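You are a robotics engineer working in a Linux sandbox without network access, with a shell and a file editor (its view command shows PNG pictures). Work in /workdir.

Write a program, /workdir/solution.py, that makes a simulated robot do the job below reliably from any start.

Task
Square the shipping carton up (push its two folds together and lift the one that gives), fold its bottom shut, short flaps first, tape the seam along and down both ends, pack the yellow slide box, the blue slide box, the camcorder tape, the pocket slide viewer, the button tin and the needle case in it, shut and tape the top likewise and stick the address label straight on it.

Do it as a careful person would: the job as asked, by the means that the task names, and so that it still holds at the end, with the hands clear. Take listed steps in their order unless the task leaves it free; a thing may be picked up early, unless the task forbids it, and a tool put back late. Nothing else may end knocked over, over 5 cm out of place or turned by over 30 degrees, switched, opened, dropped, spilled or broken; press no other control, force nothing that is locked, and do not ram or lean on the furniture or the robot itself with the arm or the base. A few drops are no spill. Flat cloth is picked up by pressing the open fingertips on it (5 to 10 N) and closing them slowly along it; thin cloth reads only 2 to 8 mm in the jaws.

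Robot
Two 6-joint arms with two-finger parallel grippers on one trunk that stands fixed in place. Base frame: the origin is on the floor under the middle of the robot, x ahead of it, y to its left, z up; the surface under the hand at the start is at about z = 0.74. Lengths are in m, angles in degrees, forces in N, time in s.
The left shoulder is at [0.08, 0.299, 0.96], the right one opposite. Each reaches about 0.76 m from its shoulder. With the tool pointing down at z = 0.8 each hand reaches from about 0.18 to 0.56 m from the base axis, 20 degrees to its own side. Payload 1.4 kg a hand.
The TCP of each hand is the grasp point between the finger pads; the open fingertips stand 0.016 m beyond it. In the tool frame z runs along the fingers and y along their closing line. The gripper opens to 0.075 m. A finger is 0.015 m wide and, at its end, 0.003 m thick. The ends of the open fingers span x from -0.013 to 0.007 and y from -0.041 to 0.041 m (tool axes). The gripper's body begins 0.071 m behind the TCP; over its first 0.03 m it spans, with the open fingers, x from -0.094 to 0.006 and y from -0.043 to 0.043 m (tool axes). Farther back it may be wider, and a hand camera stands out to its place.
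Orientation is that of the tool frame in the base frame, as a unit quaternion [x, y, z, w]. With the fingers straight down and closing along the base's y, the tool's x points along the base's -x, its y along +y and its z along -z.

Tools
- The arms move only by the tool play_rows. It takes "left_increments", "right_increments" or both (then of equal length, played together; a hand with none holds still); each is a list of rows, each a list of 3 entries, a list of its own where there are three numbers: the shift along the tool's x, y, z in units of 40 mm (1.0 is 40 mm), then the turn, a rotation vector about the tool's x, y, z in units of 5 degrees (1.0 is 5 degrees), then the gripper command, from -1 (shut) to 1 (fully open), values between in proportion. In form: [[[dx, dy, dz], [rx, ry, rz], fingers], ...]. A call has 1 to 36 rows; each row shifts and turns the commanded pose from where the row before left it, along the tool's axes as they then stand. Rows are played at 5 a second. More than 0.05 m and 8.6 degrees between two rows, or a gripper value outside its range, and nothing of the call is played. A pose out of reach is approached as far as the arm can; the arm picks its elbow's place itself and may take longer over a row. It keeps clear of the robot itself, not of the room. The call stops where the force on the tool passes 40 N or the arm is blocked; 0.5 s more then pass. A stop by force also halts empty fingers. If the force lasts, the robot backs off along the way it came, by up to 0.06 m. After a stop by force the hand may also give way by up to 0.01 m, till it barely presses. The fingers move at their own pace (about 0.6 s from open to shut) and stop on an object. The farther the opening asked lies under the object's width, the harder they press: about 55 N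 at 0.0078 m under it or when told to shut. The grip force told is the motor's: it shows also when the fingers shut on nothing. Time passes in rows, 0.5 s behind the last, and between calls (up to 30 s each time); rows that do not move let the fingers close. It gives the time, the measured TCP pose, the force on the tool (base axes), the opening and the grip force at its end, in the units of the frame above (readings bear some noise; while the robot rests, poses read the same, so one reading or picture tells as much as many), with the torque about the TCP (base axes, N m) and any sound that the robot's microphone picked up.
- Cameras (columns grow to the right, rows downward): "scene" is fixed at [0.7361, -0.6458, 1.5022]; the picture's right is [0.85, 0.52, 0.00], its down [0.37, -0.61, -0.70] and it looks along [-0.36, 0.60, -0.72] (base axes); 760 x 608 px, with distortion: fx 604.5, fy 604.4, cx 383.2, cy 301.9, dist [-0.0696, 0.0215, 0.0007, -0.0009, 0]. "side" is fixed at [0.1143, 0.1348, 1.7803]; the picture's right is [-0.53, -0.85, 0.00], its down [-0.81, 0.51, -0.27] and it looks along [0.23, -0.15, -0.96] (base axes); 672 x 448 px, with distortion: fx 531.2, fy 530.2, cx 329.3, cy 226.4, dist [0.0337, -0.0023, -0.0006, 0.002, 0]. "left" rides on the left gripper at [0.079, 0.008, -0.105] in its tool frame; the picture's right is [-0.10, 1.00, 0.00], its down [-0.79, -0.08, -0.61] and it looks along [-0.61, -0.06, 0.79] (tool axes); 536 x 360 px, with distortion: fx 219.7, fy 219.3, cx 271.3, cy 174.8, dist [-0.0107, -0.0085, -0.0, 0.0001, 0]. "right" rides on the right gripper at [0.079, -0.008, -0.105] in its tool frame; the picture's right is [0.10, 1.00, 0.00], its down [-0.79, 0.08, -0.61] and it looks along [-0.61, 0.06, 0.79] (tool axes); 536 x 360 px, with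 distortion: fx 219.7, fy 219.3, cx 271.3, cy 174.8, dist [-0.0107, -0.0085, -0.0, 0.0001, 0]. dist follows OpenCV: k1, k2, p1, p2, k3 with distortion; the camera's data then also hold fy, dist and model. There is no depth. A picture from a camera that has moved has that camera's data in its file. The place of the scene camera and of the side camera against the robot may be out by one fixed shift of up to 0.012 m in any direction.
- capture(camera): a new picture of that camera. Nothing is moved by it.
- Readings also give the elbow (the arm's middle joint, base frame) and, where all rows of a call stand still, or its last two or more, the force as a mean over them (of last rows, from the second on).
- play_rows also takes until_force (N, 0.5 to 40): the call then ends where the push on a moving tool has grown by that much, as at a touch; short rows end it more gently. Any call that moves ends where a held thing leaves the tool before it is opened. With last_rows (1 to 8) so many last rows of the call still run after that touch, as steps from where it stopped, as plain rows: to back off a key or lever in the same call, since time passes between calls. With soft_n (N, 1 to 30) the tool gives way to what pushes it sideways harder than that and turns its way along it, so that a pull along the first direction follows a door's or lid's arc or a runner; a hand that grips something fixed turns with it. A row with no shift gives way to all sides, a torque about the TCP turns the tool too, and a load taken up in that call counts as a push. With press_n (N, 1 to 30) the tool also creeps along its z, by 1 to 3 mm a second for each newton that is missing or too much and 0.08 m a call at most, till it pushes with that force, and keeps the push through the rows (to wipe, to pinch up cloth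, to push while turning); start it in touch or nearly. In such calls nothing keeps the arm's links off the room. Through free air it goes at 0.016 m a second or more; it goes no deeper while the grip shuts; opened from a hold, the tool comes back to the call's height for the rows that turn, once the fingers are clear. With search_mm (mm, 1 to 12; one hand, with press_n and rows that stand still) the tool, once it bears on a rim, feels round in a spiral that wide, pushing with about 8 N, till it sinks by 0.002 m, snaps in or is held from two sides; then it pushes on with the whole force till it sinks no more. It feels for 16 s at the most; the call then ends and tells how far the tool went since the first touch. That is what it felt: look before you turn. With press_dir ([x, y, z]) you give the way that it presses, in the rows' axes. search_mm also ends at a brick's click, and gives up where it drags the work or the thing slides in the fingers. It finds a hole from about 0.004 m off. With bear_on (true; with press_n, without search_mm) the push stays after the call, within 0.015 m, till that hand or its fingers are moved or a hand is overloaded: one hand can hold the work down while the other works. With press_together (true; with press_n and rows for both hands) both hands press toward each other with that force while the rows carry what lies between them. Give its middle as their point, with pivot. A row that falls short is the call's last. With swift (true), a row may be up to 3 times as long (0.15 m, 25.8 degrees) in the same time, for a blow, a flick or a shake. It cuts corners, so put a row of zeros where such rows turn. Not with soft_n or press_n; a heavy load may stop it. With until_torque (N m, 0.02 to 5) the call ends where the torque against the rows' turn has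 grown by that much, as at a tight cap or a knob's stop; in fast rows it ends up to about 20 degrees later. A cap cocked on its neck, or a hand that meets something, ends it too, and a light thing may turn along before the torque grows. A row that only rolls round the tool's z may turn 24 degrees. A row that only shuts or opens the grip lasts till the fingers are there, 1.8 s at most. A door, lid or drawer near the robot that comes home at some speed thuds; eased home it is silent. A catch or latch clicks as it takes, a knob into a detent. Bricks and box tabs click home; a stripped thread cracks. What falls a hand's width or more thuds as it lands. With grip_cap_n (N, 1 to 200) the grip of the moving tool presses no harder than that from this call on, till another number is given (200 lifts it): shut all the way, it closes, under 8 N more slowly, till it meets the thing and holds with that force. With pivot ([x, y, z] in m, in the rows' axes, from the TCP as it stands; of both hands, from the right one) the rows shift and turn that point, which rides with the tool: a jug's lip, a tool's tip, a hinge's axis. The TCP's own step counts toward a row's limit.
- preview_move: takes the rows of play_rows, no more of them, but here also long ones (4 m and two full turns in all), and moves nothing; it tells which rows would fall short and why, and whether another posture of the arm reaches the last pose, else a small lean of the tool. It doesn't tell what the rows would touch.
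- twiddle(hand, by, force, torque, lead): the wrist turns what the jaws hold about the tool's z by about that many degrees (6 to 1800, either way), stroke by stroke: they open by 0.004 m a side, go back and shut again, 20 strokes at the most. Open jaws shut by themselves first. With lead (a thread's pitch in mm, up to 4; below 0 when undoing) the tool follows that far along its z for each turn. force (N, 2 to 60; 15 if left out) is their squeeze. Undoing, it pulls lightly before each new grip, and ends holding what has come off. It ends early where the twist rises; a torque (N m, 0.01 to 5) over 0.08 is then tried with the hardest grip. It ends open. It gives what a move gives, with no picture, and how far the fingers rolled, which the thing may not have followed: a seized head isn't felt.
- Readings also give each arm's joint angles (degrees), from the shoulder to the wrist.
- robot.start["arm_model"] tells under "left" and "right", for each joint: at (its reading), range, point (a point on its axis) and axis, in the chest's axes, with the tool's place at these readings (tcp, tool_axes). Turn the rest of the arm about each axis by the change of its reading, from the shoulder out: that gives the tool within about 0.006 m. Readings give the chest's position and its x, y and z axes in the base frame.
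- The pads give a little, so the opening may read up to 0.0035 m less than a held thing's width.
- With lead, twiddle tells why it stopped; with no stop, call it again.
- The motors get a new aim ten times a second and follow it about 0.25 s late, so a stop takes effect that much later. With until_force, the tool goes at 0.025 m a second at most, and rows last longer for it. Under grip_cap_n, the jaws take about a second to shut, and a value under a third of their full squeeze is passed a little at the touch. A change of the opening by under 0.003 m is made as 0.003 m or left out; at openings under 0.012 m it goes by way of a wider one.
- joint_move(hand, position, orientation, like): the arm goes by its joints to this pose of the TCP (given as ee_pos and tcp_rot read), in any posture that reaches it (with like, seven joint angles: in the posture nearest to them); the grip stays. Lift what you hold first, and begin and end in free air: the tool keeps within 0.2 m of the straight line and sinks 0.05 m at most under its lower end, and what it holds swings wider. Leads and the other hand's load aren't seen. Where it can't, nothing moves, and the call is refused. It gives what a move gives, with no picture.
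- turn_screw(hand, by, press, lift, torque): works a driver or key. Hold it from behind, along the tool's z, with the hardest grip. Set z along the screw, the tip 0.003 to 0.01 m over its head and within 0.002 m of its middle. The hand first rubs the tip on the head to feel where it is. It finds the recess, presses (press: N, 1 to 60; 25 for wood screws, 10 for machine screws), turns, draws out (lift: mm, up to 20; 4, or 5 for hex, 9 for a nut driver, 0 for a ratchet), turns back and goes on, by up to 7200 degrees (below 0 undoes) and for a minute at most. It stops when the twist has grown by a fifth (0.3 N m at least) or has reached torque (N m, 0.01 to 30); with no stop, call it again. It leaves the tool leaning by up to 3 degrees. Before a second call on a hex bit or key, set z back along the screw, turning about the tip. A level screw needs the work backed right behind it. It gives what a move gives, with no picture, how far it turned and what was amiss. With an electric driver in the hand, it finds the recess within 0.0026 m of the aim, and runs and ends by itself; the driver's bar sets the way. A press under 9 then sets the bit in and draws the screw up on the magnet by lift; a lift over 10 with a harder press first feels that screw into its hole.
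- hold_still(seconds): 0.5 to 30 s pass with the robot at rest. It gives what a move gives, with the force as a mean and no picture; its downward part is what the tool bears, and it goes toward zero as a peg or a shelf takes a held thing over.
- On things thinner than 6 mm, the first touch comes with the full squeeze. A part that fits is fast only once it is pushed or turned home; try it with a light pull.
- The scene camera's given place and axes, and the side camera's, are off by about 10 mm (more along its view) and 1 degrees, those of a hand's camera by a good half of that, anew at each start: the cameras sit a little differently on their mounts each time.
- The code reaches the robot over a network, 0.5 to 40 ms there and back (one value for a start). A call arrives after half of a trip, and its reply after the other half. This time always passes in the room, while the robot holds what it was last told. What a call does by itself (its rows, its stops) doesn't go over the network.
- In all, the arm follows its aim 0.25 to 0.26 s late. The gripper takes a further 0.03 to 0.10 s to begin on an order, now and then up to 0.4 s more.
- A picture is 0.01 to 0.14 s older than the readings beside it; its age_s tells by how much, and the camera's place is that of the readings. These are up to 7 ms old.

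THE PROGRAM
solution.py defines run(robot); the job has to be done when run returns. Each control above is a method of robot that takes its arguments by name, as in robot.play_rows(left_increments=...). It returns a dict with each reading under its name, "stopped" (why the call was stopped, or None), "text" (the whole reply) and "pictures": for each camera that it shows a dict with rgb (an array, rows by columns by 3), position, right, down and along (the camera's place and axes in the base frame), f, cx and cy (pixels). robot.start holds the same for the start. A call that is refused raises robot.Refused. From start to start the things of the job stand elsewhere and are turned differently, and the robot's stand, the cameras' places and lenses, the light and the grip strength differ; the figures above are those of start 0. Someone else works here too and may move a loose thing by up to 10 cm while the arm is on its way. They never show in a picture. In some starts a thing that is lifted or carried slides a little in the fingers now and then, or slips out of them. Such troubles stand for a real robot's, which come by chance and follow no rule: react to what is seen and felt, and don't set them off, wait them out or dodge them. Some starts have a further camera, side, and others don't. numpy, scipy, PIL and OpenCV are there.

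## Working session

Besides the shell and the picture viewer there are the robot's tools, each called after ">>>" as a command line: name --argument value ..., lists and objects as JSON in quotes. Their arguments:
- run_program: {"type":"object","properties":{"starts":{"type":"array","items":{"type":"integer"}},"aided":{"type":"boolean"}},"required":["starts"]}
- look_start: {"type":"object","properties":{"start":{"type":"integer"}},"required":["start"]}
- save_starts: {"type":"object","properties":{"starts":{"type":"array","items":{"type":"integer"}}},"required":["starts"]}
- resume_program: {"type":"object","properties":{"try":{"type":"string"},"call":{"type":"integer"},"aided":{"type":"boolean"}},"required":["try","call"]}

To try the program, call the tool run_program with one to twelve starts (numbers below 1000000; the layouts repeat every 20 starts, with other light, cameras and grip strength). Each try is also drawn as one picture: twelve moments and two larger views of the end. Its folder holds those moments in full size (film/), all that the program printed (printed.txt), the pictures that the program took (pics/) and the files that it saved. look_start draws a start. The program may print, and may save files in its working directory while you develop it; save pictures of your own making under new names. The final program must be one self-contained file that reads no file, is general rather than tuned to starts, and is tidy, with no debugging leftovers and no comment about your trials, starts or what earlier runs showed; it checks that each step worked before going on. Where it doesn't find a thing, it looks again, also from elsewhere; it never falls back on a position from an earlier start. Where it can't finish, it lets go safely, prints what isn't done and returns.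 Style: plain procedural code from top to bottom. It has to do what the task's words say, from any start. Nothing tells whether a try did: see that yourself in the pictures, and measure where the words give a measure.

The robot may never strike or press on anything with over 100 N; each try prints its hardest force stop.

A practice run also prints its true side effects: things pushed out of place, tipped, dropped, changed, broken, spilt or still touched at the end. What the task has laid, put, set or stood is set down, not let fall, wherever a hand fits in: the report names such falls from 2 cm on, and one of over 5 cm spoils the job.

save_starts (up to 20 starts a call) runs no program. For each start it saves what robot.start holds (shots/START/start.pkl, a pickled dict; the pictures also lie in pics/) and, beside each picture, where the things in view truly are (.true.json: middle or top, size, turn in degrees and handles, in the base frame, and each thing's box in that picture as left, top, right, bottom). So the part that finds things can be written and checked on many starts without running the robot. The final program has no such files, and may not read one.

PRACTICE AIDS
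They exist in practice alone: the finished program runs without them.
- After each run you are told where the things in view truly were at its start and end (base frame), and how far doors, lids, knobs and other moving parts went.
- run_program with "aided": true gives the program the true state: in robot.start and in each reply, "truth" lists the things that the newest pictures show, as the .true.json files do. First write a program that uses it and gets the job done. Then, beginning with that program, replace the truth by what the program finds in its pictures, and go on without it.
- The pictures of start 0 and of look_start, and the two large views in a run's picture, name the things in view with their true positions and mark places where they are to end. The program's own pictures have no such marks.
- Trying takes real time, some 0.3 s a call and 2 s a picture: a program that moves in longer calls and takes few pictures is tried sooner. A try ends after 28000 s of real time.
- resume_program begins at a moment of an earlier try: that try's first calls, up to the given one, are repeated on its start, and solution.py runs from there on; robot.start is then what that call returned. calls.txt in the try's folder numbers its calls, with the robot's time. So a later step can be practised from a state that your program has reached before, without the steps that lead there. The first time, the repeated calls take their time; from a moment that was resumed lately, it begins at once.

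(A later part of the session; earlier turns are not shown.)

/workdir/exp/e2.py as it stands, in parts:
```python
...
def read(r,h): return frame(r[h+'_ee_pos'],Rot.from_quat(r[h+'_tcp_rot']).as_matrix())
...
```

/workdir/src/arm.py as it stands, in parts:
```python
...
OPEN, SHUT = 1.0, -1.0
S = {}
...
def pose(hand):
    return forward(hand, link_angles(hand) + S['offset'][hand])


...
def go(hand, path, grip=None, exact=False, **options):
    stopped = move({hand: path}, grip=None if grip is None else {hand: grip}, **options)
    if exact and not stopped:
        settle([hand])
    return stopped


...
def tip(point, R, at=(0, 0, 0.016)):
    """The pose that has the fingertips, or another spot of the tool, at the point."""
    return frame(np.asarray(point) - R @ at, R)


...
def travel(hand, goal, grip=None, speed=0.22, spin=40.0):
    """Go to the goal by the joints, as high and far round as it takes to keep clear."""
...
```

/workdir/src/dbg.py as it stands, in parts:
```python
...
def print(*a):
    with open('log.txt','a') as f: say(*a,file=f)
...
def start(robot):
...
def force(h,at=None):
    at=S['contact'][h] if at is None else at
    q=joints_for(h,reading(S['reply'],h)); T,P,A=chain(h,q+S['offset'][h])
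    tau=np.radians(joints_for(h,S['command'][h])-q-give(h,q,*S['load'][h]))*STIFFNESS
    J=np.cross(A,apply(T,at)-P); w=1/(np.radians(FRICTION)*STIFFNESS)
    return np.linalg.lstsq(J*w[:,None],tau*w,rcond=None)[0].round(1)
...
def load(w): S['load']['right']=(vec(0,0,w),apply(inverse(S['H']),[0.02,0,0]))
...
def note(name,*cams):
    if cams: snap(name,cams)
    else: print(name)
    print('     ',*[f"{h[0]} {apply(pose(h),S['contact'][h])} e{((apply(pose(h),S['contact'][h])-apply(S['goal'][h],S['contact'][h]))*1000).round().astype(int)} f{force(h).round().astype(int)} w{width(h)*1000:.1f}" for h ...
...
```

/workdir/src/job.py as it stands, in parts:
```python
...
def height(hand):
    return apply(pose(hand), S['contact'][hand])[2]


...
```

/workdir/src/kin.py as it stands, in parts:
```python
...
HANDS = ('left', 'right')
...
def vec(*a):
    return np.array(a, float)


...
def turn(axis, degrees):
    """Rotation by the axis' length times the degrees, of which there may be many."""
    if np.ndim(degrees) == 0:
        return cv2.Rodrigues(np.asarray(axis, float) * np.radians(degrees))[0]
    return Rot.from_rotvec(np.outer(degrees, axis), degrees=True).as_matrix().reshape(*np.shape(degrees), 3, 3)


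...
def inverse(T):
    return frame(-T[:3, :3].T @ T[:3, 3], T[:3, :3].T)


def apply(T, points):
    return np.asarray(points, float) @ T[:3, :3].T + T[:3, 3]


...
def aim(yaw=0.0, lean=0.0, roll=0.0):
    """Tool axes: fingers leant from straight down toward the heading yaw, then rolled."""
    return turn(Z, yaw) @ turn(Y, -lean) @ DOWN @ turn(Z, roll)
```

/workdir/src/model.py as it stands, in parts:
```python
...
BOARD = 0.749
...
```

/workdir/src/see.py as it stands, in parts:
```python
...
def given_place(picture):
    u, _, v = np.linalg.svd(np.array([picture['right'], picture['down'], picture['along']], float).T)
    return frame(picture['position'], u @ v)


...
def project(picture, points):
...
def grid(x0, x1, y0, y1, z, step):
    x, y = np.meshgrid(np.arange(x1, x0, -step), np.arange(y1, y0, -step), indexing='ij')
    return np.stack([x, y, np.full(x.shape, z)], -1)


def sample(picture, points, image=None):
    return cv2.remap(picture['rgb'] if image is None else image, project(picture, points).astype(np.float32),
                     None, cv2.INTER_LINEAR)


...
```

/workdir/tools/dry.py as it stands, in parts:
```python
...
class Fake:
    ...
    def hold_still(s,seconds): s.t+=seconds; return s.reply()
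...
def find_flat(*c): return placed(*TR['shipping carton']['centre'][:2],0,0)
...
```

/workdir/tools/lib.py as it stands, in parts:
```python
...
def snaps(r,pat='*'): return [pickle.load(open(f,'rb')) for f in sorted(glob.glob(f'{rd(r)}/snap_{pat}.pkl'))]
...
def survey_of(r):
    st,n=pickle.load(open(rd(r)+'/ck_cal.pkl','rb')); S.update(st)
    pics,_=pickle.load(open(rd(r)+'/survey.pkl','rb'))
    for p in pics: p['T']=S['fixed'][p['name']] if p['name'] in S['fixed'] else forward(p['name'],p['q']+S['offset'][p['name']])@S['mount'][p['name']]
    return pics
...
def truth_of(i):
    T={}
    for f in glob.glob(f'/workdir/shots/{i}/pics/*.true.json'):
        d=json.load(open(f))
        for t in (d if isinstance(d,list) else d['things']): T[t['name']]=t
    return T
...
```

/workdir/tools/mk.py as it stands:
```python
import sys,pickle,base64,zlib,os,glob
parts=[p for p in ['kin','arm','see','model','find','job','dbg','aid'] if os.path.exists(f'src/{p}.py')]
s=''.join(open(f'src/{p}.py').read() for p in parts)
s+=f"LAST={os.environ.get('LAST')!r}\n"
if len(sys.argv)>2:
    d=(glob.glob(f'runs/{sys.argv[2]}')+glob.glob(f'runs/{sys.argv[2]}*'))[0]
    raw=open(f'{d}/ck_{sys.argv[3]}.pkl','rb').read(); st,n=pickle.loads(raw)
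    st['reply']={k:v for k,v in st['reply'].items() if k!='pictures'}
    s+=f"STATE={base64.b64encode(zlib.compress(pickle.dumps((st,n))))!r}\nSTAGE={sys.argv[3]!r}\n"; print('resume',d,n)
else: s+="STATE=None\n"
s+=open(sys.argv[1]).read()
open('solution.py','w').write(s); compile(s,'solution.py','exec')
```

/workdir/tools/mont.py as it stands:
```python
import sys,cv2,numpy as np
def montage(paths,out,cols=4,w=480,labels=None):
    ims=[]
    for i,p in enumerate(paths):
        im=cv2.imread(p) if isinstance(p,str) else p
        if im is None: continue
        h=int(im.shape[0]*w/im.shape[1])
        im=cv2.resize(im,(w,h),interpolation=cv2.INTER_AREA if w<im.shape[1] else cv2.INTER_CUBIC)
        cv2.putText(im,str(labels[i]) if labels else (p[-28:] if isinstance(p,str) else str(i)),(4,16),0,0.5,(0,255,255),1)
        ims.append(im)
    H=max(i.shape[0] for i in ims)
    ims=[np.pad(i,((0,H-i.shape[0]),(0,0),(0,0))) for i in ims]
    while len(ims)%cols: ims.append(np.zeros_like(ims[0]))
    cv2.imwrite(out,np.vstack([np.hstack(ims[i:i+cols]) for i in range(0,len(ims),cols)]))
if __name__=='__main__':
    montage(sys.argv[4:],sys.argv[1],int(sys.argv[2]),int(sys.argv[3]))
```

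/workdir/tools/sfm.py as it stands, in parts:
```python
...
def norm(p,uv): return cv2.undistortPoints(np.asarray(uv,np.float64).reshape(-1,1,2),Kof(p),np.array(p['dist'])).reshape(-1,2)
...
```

>>> resume_program --try "059_start9" --call 51 --aided true

```text
start 9: the program ran to its end; ended at 125 s after 78 calls; force stops 0; side effects: none; picture: runs/060_start9/film.png
truly, at the start (base frame, m): shipping carton middle [0.31, 0.06, 0.751], turned -91.0 degrees; yellow slide box middle [0.472, 0.221, 0.764], turned -101.0 degrees; shipping carton inside top [0.268, 0.06, 0.827], turned -91.0 degrees; blue slide box middle [0.51, 0.383, 0.764], turned -109.0 degrees; camcorder tape middle [0.323, 0.24, 0.758], turned 172.0 degrees; pocket slide viewer middle [0.232, 0.246, 0.766], turned -91.0 degrees; button tin middle [0.234, 0.334, 0.762], turned -91.0 degrees; needle case middle [0.332, 0.409, 0.759], turned -121.0 degrees; address label middle [0.408, -0.441, 0.824], turned -91.0 degrees; shipping carton back bottom flap middle [0.222, -0.089, 0.76], turned to 0.0 degrees (shut 90.0, open 0.0); shipping carton back wall middle [0.308, -0.09, 0.76], turned to 178.0 degrees (shut 90.0, open 0.0); shipping carton front bottom flap middle [0.224, 0.061, 0.751], turned to 0.0 degrees (shut 90.0, open 0.0); shipping carton left bottom flap middle [0.228, 0.096, 0.757], turned to 0.0 degrees (shut 90.0, open 0.0); shipping carton left wall middle [0.31, 0.095, 0.757], turned to 2.0 degrees (shut 90.0, open 0.0); packing board middle [0.339, -0.045, 0.744], turned -91.0 degrees; shipping carton right bottom flap middle [0.225, -0.124, 0.753], turned to -0.0 degrees (shut 90.0, open 0.0)
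truly, at the end (base frame, m): shipping carton middle [0.238, 0.054, 0.751], turned -82.0 degrees; yellow slide box middle [0.472, 0.221, 0.764], turned -101.0 degrees; shipping carton inside top [0.197, 0.048, 0.827], turned -82.0 degrees; blue slide box middle [0.51, 0.383, 0.764], turned -109.0 degrees; camcorder tape middle [0.323, 0.24, 0.758], turned 172.0 degrees; pocket slide viewer middle [0.232, 0.246, 0.766], turned -91.0 degrees; button tin middle [0.233, 0.334, 0.762], turned -91.0 degrees; needle case middle [0.331, 0.409, 0.759], turned -121.0 degrees; address label middle [0.408, -0.441, 0.824], turned -91.0 degrees; shipping carton front top flap middle [0.324, 0.066, 0.751], turned to -0.0 degrees (shut 90.0, open 0.0); shipping carton left top flap middle [0.315, 0.101, 0.757], turned to 0.0 degrees (shut 90.0, open 0.0); packing board middle [0.338, -0.045, 0.744], turned -91.0 degrees; shipping carton back top flap middle [0.345, -0.082, 0.76], turned to 0.5 degrees (shut 90.0, open 0.0); shipping carton right top flap middle [0.346, -0.117, 0.753], turned to -0.1 degrees (shut 90.0, open 0.0); shipping carton left wall middle [0.234, 0.089, 0.757], turned to 2.0 degrees (shut 90.0, open 0.0); shipping carton back wall middle [0.259, -0.094, 0.76], turned to 178.0 degrees (shut 90.0, open 0.0)
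truly, parts that move: shipping carton back bottom flap turns from 90 (shut) to 0 (open) degrees: 0 at the start, 0 to 0 on the way, 0 at the end; shipping carton back wall turns from 90 (shut) to 0 (open) degrees: 178 at the start, 178 to 178 on the way, 178 at the end; shipping carton front bottom flap turns from 90 (shut) to 0 (open) degrees: 0 at the start, 0 to 0 on the way, 0 at the end; shipping carton left bottom flap turns from 90 (shut) to 0 (open) degrees: 0 at the start, 0 to 0 on the way, 0 at the end; shipping carton left wall turns from 90 (shut) to 0 (open) degrees: 2 at the start, 2 to 2 on the way, 2 at the end; shipping carton right bottom flap turns from 90 (shut) to 0 (open) degrees: -0 at the start, -0 to -0 on the way, -0 at the end; shipping carton right wall turns from 90 (shut) to 0 (open) degrees: 2 at the start, 2 to 2 on the way, 2 at the end; shipping carton left top flap turns from 90 (shut) to 0 (open) degrees: 0 at the start, 0 to 0 on the way, 0 at the end
```

```bash
cd /workdir && cat runs/060*/log.txt; python3 tools/mk.py exp/e35.py 059_start8 cal
```

```text
0 flat [0.31, 0.06, 0.751] -91.0 0 lbf=0 lw=2 rw=2 rbf=0 bw=178
0.14 [153.  -20.7   9.8] [137.3 -20.3  -1.4] [135.6 -18.4  -5.1] [136.  -18.6  -5.6]
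0.14 [151.4 -24.6  10.7] [139.3 -23.1   0.7] [137.4 -22.4   0.2] [138.6 -23.7   0.2]
0.12 [132.8 -20.6  10.5] [122.9 -20.7   1.2] [122.2 -20.2   0.5] [122.7 -20.9   0.5]
    carton [0.31, 0.06, 0.751] -91.0 tip rel [122.7 -20.9   0.5]
0.117 [130.5 -21.3  10.5] [116.6 -22.7   1.7] [116.5 -22.4   0.6] [116.5 -22.4   0.7]
    carton [0.303, 0.06, 0.751] -90.0 tip rel [123.1 -24.4   0.7]
0.114 [128.  -18.6  11.7] [117.5 -22.9   3.6] [114.5 -21.7   1.4] [105.5 -24.    1.1]
    carton [0.284, 0.059, 0.751] -88.0 tip rel [123.6 -27.3   1.1]
0.111 [124.4 -19.3  12. ] [117.6 -22.5   4. ] [108.8 -23.1   2. ] [107.5 -23.6   1.8]
    carton [0.267, 0.058, 0.751] -86.0 tip rel [123.7 -27.5   1.8]
0.108 [122.4 -19.1   9.2] [113.9 -23.3   5.1] [107.7 -26.1   2. ] [107.9 -25.2   1.6]
    carton [0.251, 0.055, 0.751] -84.0 tip rel [123.1 -27.6   1.6]
0.114 [127.3 -18.5   9.8] [117.8 -24.5   3.3] [117.2 -24.4   2.4] [116.3 -24.5   2.1]
0.114 [127.8 -19.    9.7] [117.8 -21.5   3.3] [117.6 -21.5   2.4] [117.1 -22.1   2.4]
    carton [0.238, 0.054, 0.751] -82.0 tip rel [129.3 -27.    2.4]
resume runs/059_start8 51
```

>>> resume_program --try "059_start8" --call 51 --aided true

```text
start 8: the program crashed; ended at 71 s after 3 calls; force stops 0; side effects: none; picture: runs/061_start8/film.png
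truly, at the start (base frame, m): shipping carton middle [0.314, -0.102, 0.751], turned -91.0 degrees; yellow slide box middle [0.517, 0.117, 0.764], turned -166.0 degrees; shipping carton inside top [0.272, -0.101, 0.827], turned -91.0 degrees; blue slide box middle [0.434, 0.268, 0.761], turned -17.0 degrees; camcorder tape middle [0.327, 0.241, 0.758], turned 96.0 degrees; pocket slide viewer middle [0.238, 0.084, 0.766], turned -91.0 degrees; button tin middle [0.254, 0.169, 0.762], turned 1.0 degrees; needle case middle [0.334, 0.078, 0.759], turned 13.0 degrees; address label middle [0.409, -0.604, 0.824], turned -91.0 degrees; shipping carton back wall middle [0.311, -0.252, 0.76], turned to 178.0 degrees (shut 90.0, open 0.0); shipping carton back top flap middle [0.398, -0.254, 0.76], turned to 0.0 degrees (shut 90.0, open 0.0); packing board middle [0.342, -0.208, 0.744], turned -91.0 degrees; shipping carton right wall middle [0.311, -0.287, 0.753], turned to 2.0 degrees (shut 90.0, open 0.0); shipping carton right top flap middle [0.393, -0.289, 0.753], turned to -0.0 degrees (shut 90.0, open 0.0); shipping carton back bottom flap middle [0.225, -0.25, 0.76], turned to 0.0 degrees (shut 90.0, open 0.0); shipping carton front top flap middle [0.4, -0.104, 0.751], turned to 0.0 degrees (shut 90.0, open 0.0)
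truly, at the end (base frame, m): shipping carton middle [0.314, -0.102, 0.751], turned -91.0 degrees; yellow slide box middle [0.517, 0.117, 0.764], turned -166.0 degrees; shipping carton inside top [0.272, -0.101, 0.827], turned -91.0 degrees; blue slide box middle [0.434, 0.268, 0.761], turned -17.0 degrees; camcorder tape middle [0.327, 0.241, 0.758], turned 96.0 degrees; pocket slide viewer middle [0.238, 0.084, 0.766], turned -91.0 degrees; button tin middle [0.254, 0.169, 0.762], turned 1.0 degrees; needle case middle [0.334, 0.078, 0.759], turned 13.0 degrees; address label middle [0.409, -0.604, 0.824], turned -91.0 degrees; shipping carton front top flap middle [0.4, -0.104, 0.751], turned to 0.0 degrees (shut 90.0, open 0.0); shipping carton left top flap middle [0.397, -0.069, 0.757], turned to 0.0 degrees (shut 90.0, open 0.0); shipping carton back top flap middle [0.398, -0.254, 0.76], turned to 0.0 degrees (shut 90.0, open 0.0); packing board middle [0.342, -0.208, 0.744], turned -91.0 degrees; shipping carton left wall middle [0.315, -0.067, 0.757], turned to 2.0 degrees (shut 90.0, open 0.0); shipping carton right top flap middle [0.393, -0.289, 0.753], turned to -0.0 degrees (shut 90.0, open 0.0); shipping carton back wall middle [0.311, -0.252, 0.76], turned to 178.0 degrees (shut 90.0, open 0.0)
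truly, parts that move: shipping carton back wall turns from 90 (shut) to 0 (open) degrees: 178 at the start, 178 to 178 on the way, 178 at the end; shipping carton back top flap turns from 90 (shut) to 0 (open) degrees: 0 at the start, 0 to 0 on the way, 0 at the end; shipping carton right wall turns from 90 (shut) to 0 (open) degrees: 2 at the start, 2 to 2 on the way, 2 at the end; shipping carton right top flap turns from 90 (shut) to 0 (open) degrees: -0 at the start, -0 to -0 on the way, -0 at the end; shipping carton back bottom flap turns from 90 (shut) to 0 (open) degrees: 0 at the start, 0 to 0 on the way, 0 at the end; shipping carton front top flap turns from 90 (shut) to 0 (open) degrees: 0 at the start, 0 to 0 on the way, 0 at the end; shipping carton right bottom flap turns from 90 (shut) to 0 (open) degrees: -0 at the start, -0 to -0 on the way, -0 at the end; shipping carton left top flap turns from 90 (shut) to 0 (open) degrees: 0 at the start, 0 to 0 on the way, 0 at the end
Traceback (most recent call last):
  File "solution.py", line 1137, in run
    floor=land(0.14); land(0.14)
  File "solution.py", line 1128, in land
    go('left',[shifted(S['goal']['left'],0.01,0,0.025),pin(x+0.035,0.035)],speed=0.1)
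    ~~^^^^^^^^^^^^^^^^^^^^^^^^^^^^^^^^^^^^^^^^^^^^^^^^^^^^^^^^^^^^^^^^^^^^^^^^^^^^^^^
  File "solution.py", line 290, in go
    stopped = move({hand: path}, grip=None if grip is None else {hand: grip}, **options)
  File "solution.py", line 232, in move
    raise Failed(f'the {h} arm cannot reach a pose on its way (joints {q.round()})')
<run_path>.Failed: the left arm cannot reach a pose on its way (joints [-32.  87. -76.  58. -45. -36.])
```

```bash
cd /workdir && cat runs/061*/log.txt
```

```text
0 flat [0.314, -0.102, 0.751] -91.0 0 bw=178 bbf=0 rbf=0 rw=2 btf=0 rtf=0
```

```bash
cd /workdir && cat > exp/e36.py <<'EOF'
def run(robot):
    start(robot); S['contact']['left']=vec(0.006,0.003,0.016)
    flat=find_flat()
    slant = turn(X, -np.interp(flat[1, 3], [-0.1, 0.08], [48, 25])) @ aim(0, -8)
    floor=BOARD
    def pin(x, z): return flat @ tip([x, -0.022, floor + z], slant, S['contact']['left'])
    def at(): return ((apply(inverse(flat) @ pose('left'), S['contact']['left'])-floor*Z)*1000).round(1)
    def clamp(z): return flat@tip([0.02,-0.15,BOARD+z],aim(0,0))
    travel('right',clamp(0.04),OPEN); go('right',clamp(0.009),speed=0.05); go('right',clamp(0.009),push={'right':-20*Z},least=3)
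    travel('left', pin(0.135, 0.04), SHUT)
    go('left',pin(0.135,-0.002),speed=0.04); go('left',pin(0.135,0),push={'left':-6*Z},least=2); floor=height('left'); print(floor)
    go('left',[pin(0.135,0.03),pin(0.108,0.03),pin(0.108,0.009)],speed=0.05)
    for x in np.arange(0.108,0.14,0.0015):
        go('left',pin(x,at()[2]/1000),push={'left':-4*Z}); print(round(x,4),at())
    note('profile','scene')
    for k in range(2):
        go('left',[pin(0.135,0.02),pin(0.130,0.009)],speed=0.05,exact=True); print('a',at())
        go('left',pin(0.110,0.009),speed=0.03); print('b',at(),force('left'))
        go('left',pin(0.110,0.002),speed=0.03,push={'left':[-1,0,-3]},least=2); print('c',at(),force('left'))
        go('left',pin(0.112,0.002),push={'left':[-1,0,-16]},least=3); print('d',at(),force('left'))
        if k==0: go('left',pin(0.12,0.003),least=3)
    note('seated','scene','side','left')
    go('right',clamp(0.009),least=3); go('right',clamp(0.05)); print('e',at(),force('left'))
    S['reply']=S['robot'].hold_still(seconds=5); print('f',at())
    note('free','scene','side','left','right')
    go('left',pin(0.12,0.003),least=3); go('left',pin(0.14,0.05))
EOF
python3 tools/mk.py exp/e36.py 059_start9 cal
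```

```text
resume runs/059_start9 51
```

>>> resume_program --try "059_start9" --call 51 --aided true

```text
start 9: the program ran to its end; ended at 125 s after 63 calls; force stops 0; side effects: none; picture: runs/062_start9/film.png
truly, at the start (base frame, m): shipping carton middle [0.31, 0.06, 0.751], turned -91.0 degrees; yellow slide box middle [0.472, 0.221, 0.764], turned -101.0 degrees; shipping carton inside top [0.268, 0.06, 0.827], turned -91.0 degrees; blue slide box middle [0.51, 0.383, 0.764], turned -109.0 degrees; camcorder tape middle [0.323, 0.24, 0.758], turned 172.0 degrees; pocket slide viewer middle [0.232, 0.246, 0.766], turned -91.0 degrees; button tin middle [0.234, 0.334, 0.762], turned -91.0 degrees; needle case middle [0.332, 0.409, 0.759], turned -121.0 degrees; address label middle [0.408, -0.441, 0.824], turned -91.0 degrees; shipping carton back bottom flap middle [0.222, -0.089, 0.76], turned to 0.0 degrees (shut 90.0, open 0.0); shipping carton back wall middle [0.308, -0.09, 0.76], turned to 178.0 degrees (shut 90.0, open 0.0); shipping carton front bottom flap middle [0.224, 0.061, 0.751], turned to 0.0 degrees (shut 90.0, open 0.0); shipping carton left bottom flap middle [0.228, 0.096, 0.757], turned to 0.0 degrees (shut 90.0, open 0.0); shipping carton left wall middle [0.31, 0.095, 0.757], turned to 2.0 degrees (shut 90.0, open 0.0); packing board middle [0.339, -0.045, 0.744], turned -91.0 degrees; shipping carton right bottom flap middle [0.225, -0.124, 0.753], turned to -0.0 degrees (shut 90.0, open 0.0)
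truly, at the end (base frame, m): yellow slide box middle [0.472, 0.221, 0.764], turned -101.0 degrees; shipping carton inside top [0.268, 0.062, 0.827], turned -92.0 degrees; blue slide box middle [0.51, 0.384, 0.764], turned -109.0 degrees; camcorder tape middle [0.323, 0.24, 0.758], turned 172.0 degrees; pocket slide viewer middle [0.232, 0.246, 0.766], turned -91.0 degrees; button tin middle [0.234, 0.334, 0.762], turned -91.0 degrees; needle case middle [0.332, 0.409, 0.759], turned -121.0 degrees; address label middle [0.408, -0.441, 0.824], turned -91.0 degrees; shipping carton back wall middle [0.306, -0.089, 0.76], turned to 178.0 degrees (shut 90.0, open 0.0); shipping carton right wall middle [0.305, -0.124, 0.753], turned to 2.0 degrees (shut 90.0, open 0.0); shipping carton back top flap middle [0.393, -0.091, 0.76], turned to 0.4 degrees (shut 90.0, open 0.0); shipping carton right top flap middle [0.388, -0.126, 0.753], turned to 0.0 degrees (shut 90.0, open 0.0); packing board middle [0.338, -0.045, 0.744], turned -91.0 degrees; shipping carton front top flap middle [0.397, 0.058, 0.751], turned to -0.0 degrees (shut 90.0, open 0.0); shipping carton back bottom flap middle [0.22, -0.087, 0.76], turned to 0.0 degrees (shut 90.0, open 0.0); shipping carton right bottom flap middle [0.223, -0.122, 0.753], turned to 0.0 degrees (shut 90.0, open 0.0)
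truly, parts that move: shipping carton back bottom flap turns from 90 (shut) to 0 (open) degrees: 0 at the start, 0 to 0 on the way, 0 at the end; shipping carton back wall turns from 90 (shut) to 0 (open) degrees: 178 at the start, 178 to 178 on the way, 178 at the end; shipping carton front bottom flap turns from 90 (shut) to 0 (open) degrees: 0 at the start, 0 to 0 on the way, 0 at the end; shipping carton left bottom flap turns from 90 (shut) to 0 (open) degrees: 0 at the start, 0 to 0 on the way, 0 at the end; shipping carton left wall turns from 90 (shut) to 0 (open) degrees: 2 at the start, 2 to 2 on the way, 2 at the end; shipping carton right bottom flap turns from 90 (shut) to 0 (open) degrees: -0 at the start, -0 to -0 on the way, 0 at the end; shipping carton right wall turns from 90 (shut) to 0 (open) degrees: 2 at the start, 2 to 2 on the way, 2 at the end; shipping carton back top flap turns from 90 (shut) to 0 (open) degrees: 0 at the start, -1.3 to 0.4 on the way, 0.4 at the end
```

```bash
cd /workdir && cat runs/062*/log.txt
```

```text
0 flat [0.31, 0.06, 0.751] -91.0 0 lbf=0 lw=2 rw=2 rbf=0 bw=178
0.7435833962729275
0.108 [106.7 -16.5  14.3]
0.1095 [106.5 -16.6  14.6]
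0.111 [106.8 -16.2  14.1]
0.1125 [106.  -17.1  14.2]
0.114 [106.1 -16.9  14.3]
0.1155 [106.  -17.1  14.3]
0.117 [106.4 -16.9  14.5]
0.1185 [106.5 -16.6  14.3]
0.12 [106. -17.  14.]
0.1215 [107.1 -15.7  14.1]
0.123 [107.1 -16.1  14.2]
0.1245 [106.7 -16.3  14.4]
0.126 [106.7 -16.7  14.4]
0.1275 [107.  -16.5  14.2]
0.129 [107.8 -15.9  14.3]
0.1305 [115.  -16.2  10.4]
0.132 [115.8 -16.3  10.3]
0.1335 [115.6 -16.6  10.1]
0.135 [115.8 -16.9  10.4]
0.1365 [116.  -16.5   9.8]
0.138 [117.  -17.    9.6]
0.1395 [117.  -17.    9.3]
1 profile [0.311, 0.061, 0.755] -91.0 2 bw=178 rw=2 ftf=0 rtf=0 btf=0 ltf=0
      l [0.427 0.041 0.753] e[-22   5   0] f[ 2 -1 -3] w0.0 r [ 0.328 -0.09   0.758] e[1 0 0] f[ -1   0 -24] w74.7
a [128.7 -21.8   8.7]
b [123.5 -26.7  14.9] [-1.4 -0.6 -0.3]
c [121.9 -25.    5.5] [-3.1 -0.7 -3.4]
d [123.8 -22.3   0. ] [ -2.   -0.5 -13.7]
a [131.1 -22.3   9.8]
b [123.  -22.6   8.5] [-1.7 -0.8 -0.6]
c [122.6 -23.    5.5] [-2.6 -1.5 -4.5]
d [123.1 -20.6  -0.4] [ -1.4  -1.4 -15.4]
2 seated [0.311, 0.061, 0.755] -91.0 2 bw=178 rw=2 ftf=0 rtf=0 btf=0 ltf=0 rbf=0
      l [0.433 0.037 0.743] e[11  1 -2] f[ -1  -1 -15] w0.0 r [ 0.328 -0.09   0.757] e[ 0  0 -1] f[ -1   0 -24] w74.7
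e [123.1 -20.7  -0.1] [ -1.3  -1.4 -15.5]
f [123.1 -20.7  -0.1]
3 free None None None ftf=0 bw=178 rw=2 ltf=0 btf=0 rtf=0 bbf=0
      l [0.433 0.037 0.744] e[11  1 -2] f[ -1  -1 -16] w0.0 r [ 0.327 -0.092  0.8  ] e[ 0 -1  1] f[0 0 0] w75.0
```

```bash
cd /workdir && cat > /tmp/v.py <<'EOF'
exec(open('/workdir/tools/lib.py').read())
ims=[];labs=[]
for r,pat in (('062','03*'),('060','04*'),('059_start14','01*'),('059_start1','01*')):
    pics,T,P,rep=snaps(r,pat)[0]
    c=apply(P['left'],[0.006,0.003,0.016])
    for p in pics:
        if p['name'] in('left','right'):
            u=project(p,c); w=520; k=w/(2*0.025*p['f']/np.linalg.norm(c-p['T'][:3,3]))
            im=cv2.warpAffine(p['rgb'][...,::-1],np.array([[-k,0,w/2+k*u[0]],[0,-k,w*3/8+k*u[1]]]),(w,w*3//4),flags=cv2.INTER_CUBIC)
            cv2.circle(im,(w//2,w*3//8),3,(0,0,255),-1); ims.append(im); labs.append(r+p['name'])
montage(ims,'/workdir/v/m.png',2,520,labs)
EOF
python3 /tmp/v.py
```

```text
(no output)
```

View /workdir/v/m.png

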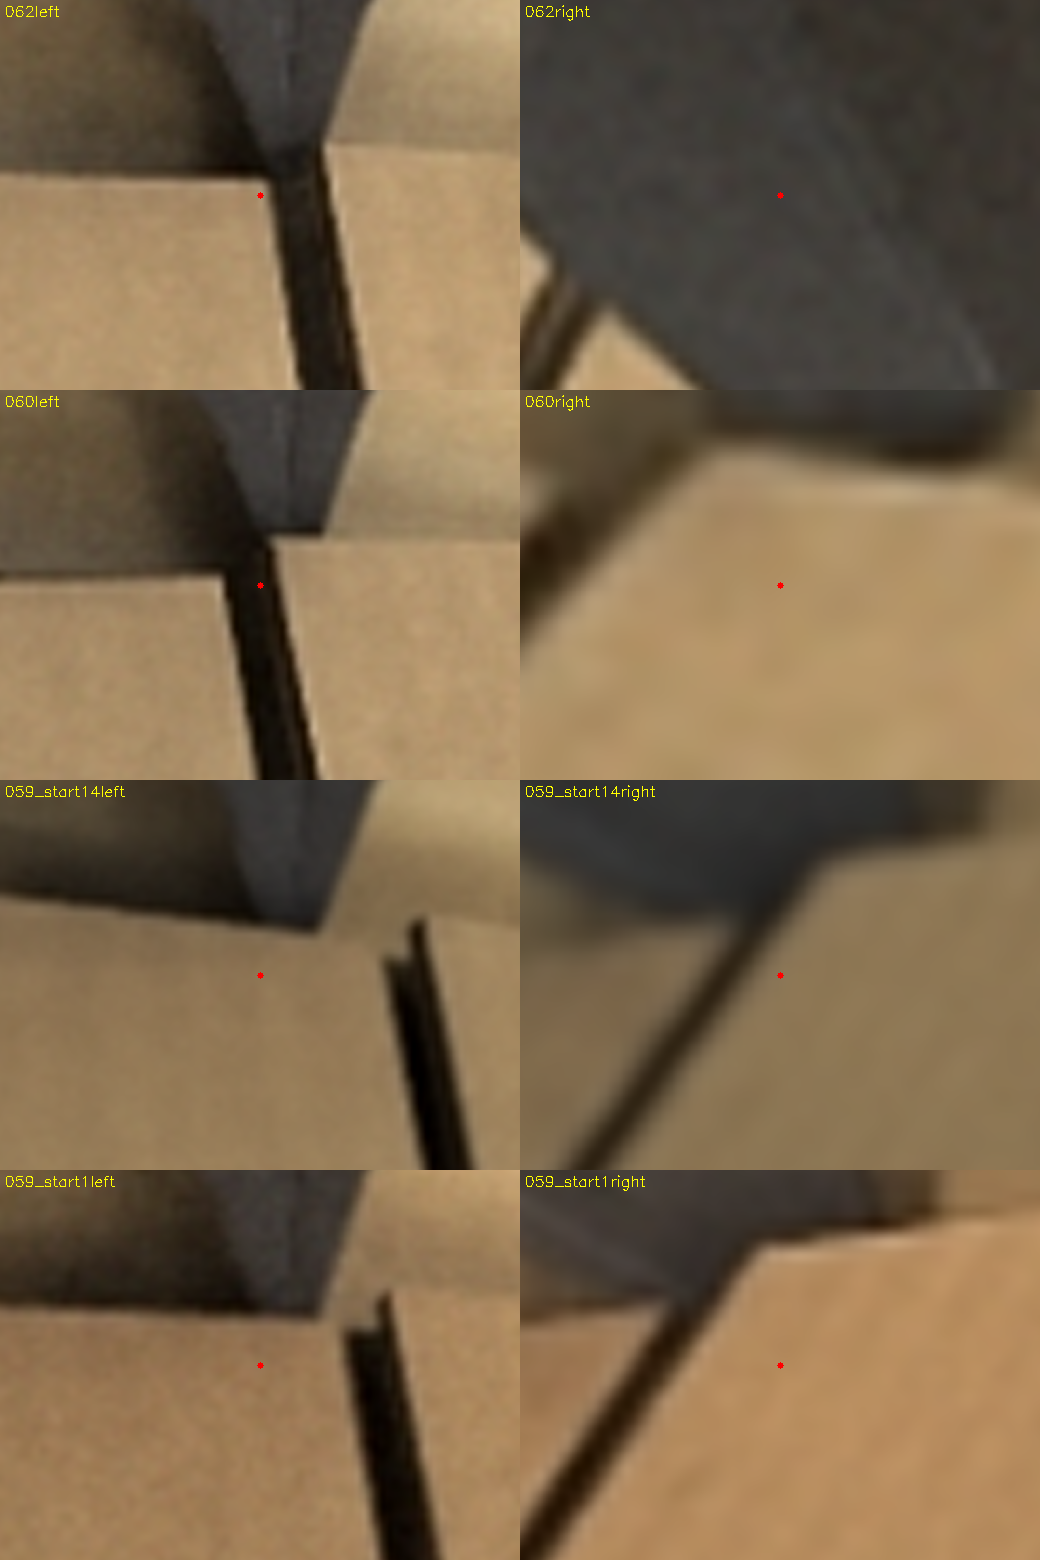

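```bash
cd /workdir
cat > /tmp/v.py <<'EOF'
exec(open('/workdir/tools/lib.py').read())
pics=survey_of('059_start9')
sel=[0,1,3,11,12,13,15,23]
ims=[cv2.rotate(pics[i]['rgb'][...,::-1],cv2.ROTATE_180) for i in sel]+[cv2.resize(pics[24]['rgb'][60:570,:,::-1],(536,360))]
montage(ims,'/workdir/v/m.png',3,536,[str(i) for i in sel]+['scene'])
for r in (9,8,1,14):
    survey_of(f'059_start{r}'); print(r,S['offset'],{h:S['mount'][h][:3,3] for h in HANDS})
EOF
python3 /tmp/v.py
```

```text
9 {'left': array([ 3.837,  0.664, -0.727,  4.069, -0.253, -1.934]), 'right': array([ 4.3  , -0.982,  0.994, -7.151, -1.526, -2.648])} {'left': array([ 0.079,  0.004, -0.117]), 'right': array([ 0.071, -0.008, -0.102])}
8 {'left': array([ 1.456, -0.233, -0.127,  2.773, -1.116, -1.254]), 'right': array([ 1.559, -0.512, -0.106,  0.038, -0.813, -3.037])} {'left': array([ 0.086,  0.006, -0.106]), 'right': array([ 0.065, -0.006, -0.097])}
1 {'left': array([ 1.496, -0.244, -0.101,  2.282,  0.074,  1.485]), 'right': array([ 1.934, -0.424, -0.48 , -1.619, -0.167, -1.616])} {'left': array([ 0.086,  0.006, -0.117]), 'right': array([ 0.08 , -0.   , -0.107])}
14 {'left': array([ 0.316, -0.801,  0.019,  1.09 ,  2.762, -0.913]), 'right': array([ 1.784, -1.065,  0.139, -1.985, -1.187, -2.687])} {'left': array([ 0.082,  0.011, -0.108]), 'right': array([ 0.072, -0.007, -0.096])}
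```

View /workdir/v/m.png

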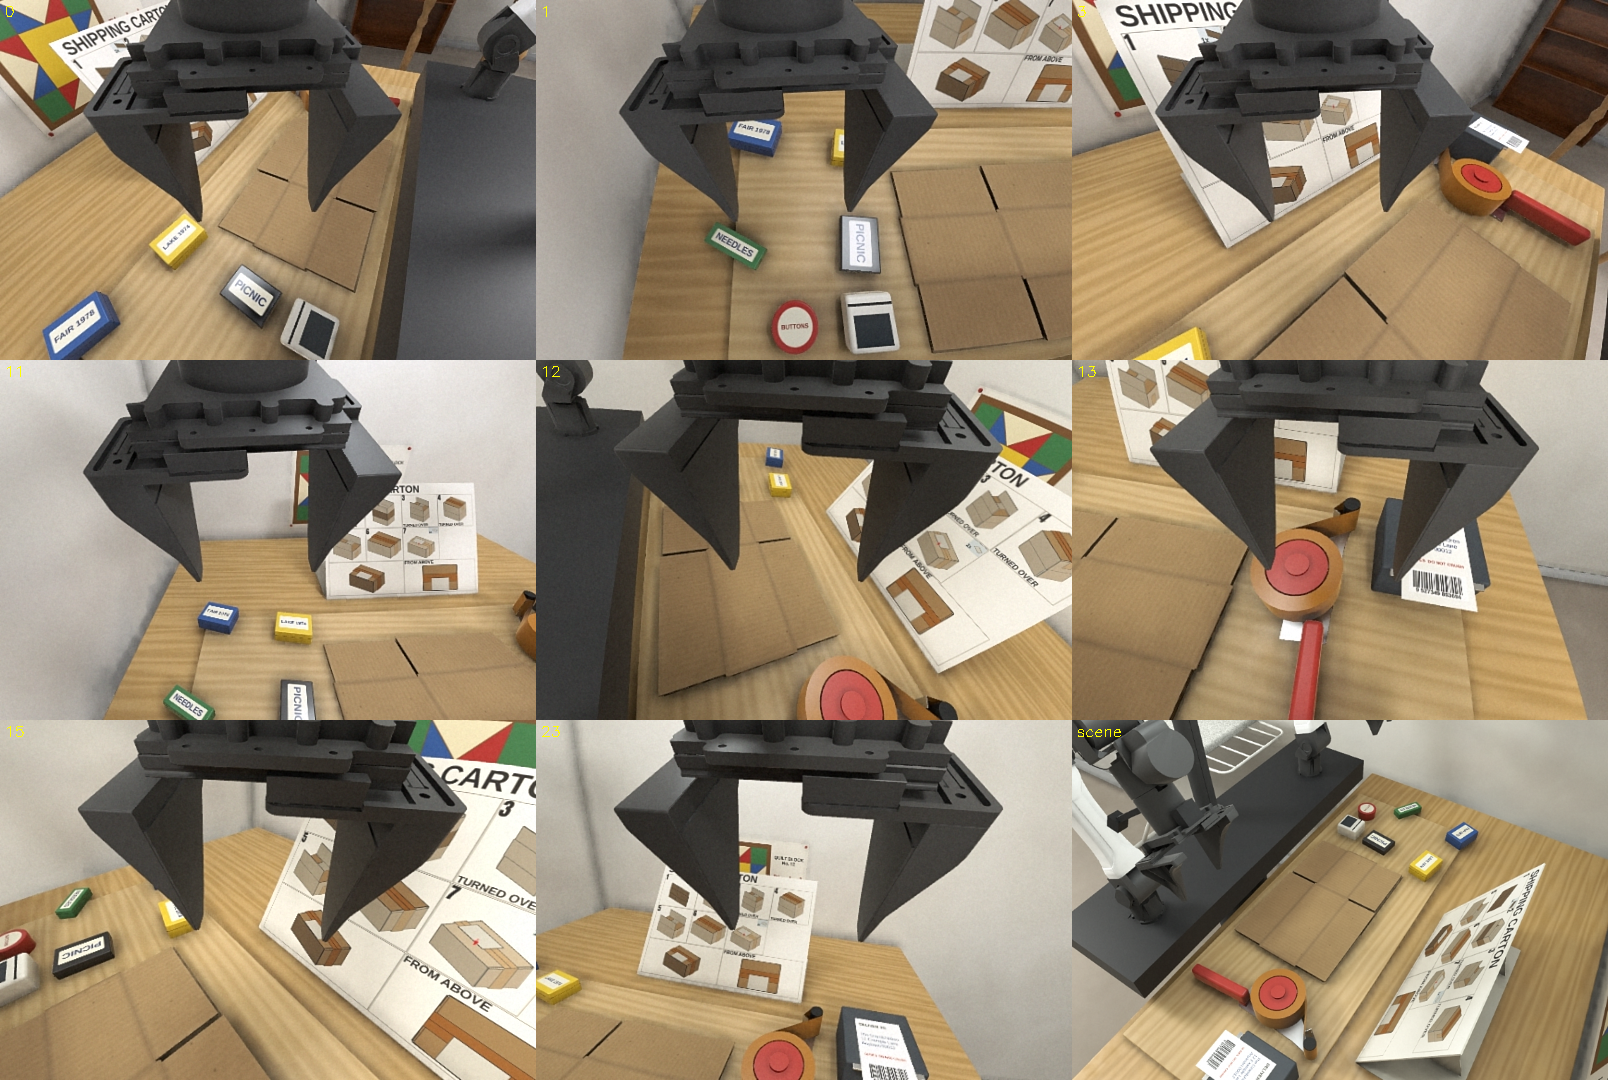

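```bash
cd /workdir && cat > /tmp/v.py <<'EOF'
exec(open('/workdir/tools/lib.py').read())
ims=[]
for i in range(20):
    st=pickle.load(open(f'/workdir/shots/{i}/start.pkl','rb')); p=st['pictures']['scene']; p['T']=given_place(p); cy=truth_of(i)['shipping carton']['centre'][1]
    ims.append(sample(p,grid(0.14,0.62,cy-0.6,cy+0.46,0.765,0.002))[...,::-1].copy())
montage(ims,'/workdir/v/m.png',3,530,[str(i) for i in range(20)])
T=truth_of(9)
for n,t in T.items():
    if 'carton' not in n: print(t)
EOF
python3 /tmp/v.py
```

```text
{'name': 'yellow slide box', 'centre': [0.472, 0.221, 0.764], 'size': [0.075, 0.054, 0.03], 'yaw': -101.0, 'tilt': 0, 'foot_top_z': [0.749, 0.779], 'box': [229, 172, 269, 204]}
{'name': 'blue slide box', 'centre': [0.51, 0.383, 0.764], 'size': [0.075, 0.054, 0.03], 'yaw': -109.0, 'tilt': 0, 'foot_top_z': [0.749, 0.779], 'box': [306, 182, 342, 216]}
{'name': 'camcorder tape', 'centre': [0.323, 0.24, 0.758], 'size': [0.075, 0.053, 0.018], 'yaw': 172.0, 'tilt': 0, 'foot_top_z': [0.749, 0.767], 'box': [232, 93, 267, 141]}
{'name': 'pocket slide viewer', 'centre': [0.232, 0.246, 0.766], 'size': [0.056, 0.06, 0.034], 'yaw': -91.0, 'tilt': 0, 'foot_top_z': [0.749, 0.783], 'box': [221, 33, 267, 83]}
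{'name': 'button tin', 'centre': [0.234, 0.334, 0.762], 'size': [0.054, 0.054, 0.026], 'yaw': -91.0, 'tilt': 0, 'foot_top_z': [0.749, 0.775], 'box': [288, 33, 327, 76]}
{'name': 'needle case', 'centre': [0.332, 0.409, 0.759], 'size': [0.08, 0.03, 0.02], 'yaw': -121.0, 'tilt': 0, 'foot_top_z': [0.749, 0.769], 'box': [324, 97, 375, 136]}
{'name': 'address label', 'centre': [0.408, -0.441, 0.824], 'size': [0.076, 0.114, 0.0], 'yaw': -91.0, 'tilt': 0, 'foot_top_z': [0.823, 0.825]}
{'name': 'packing board', 'centre': [0.339, -0.045, 0.744], 'size': [0.92, 0.36, 0.009], 'yaw': -91.0, 'tilt': 0, 'foot_top_z': [0.74, 0.749], 'box': [-22, -8, 370, 209]}
```

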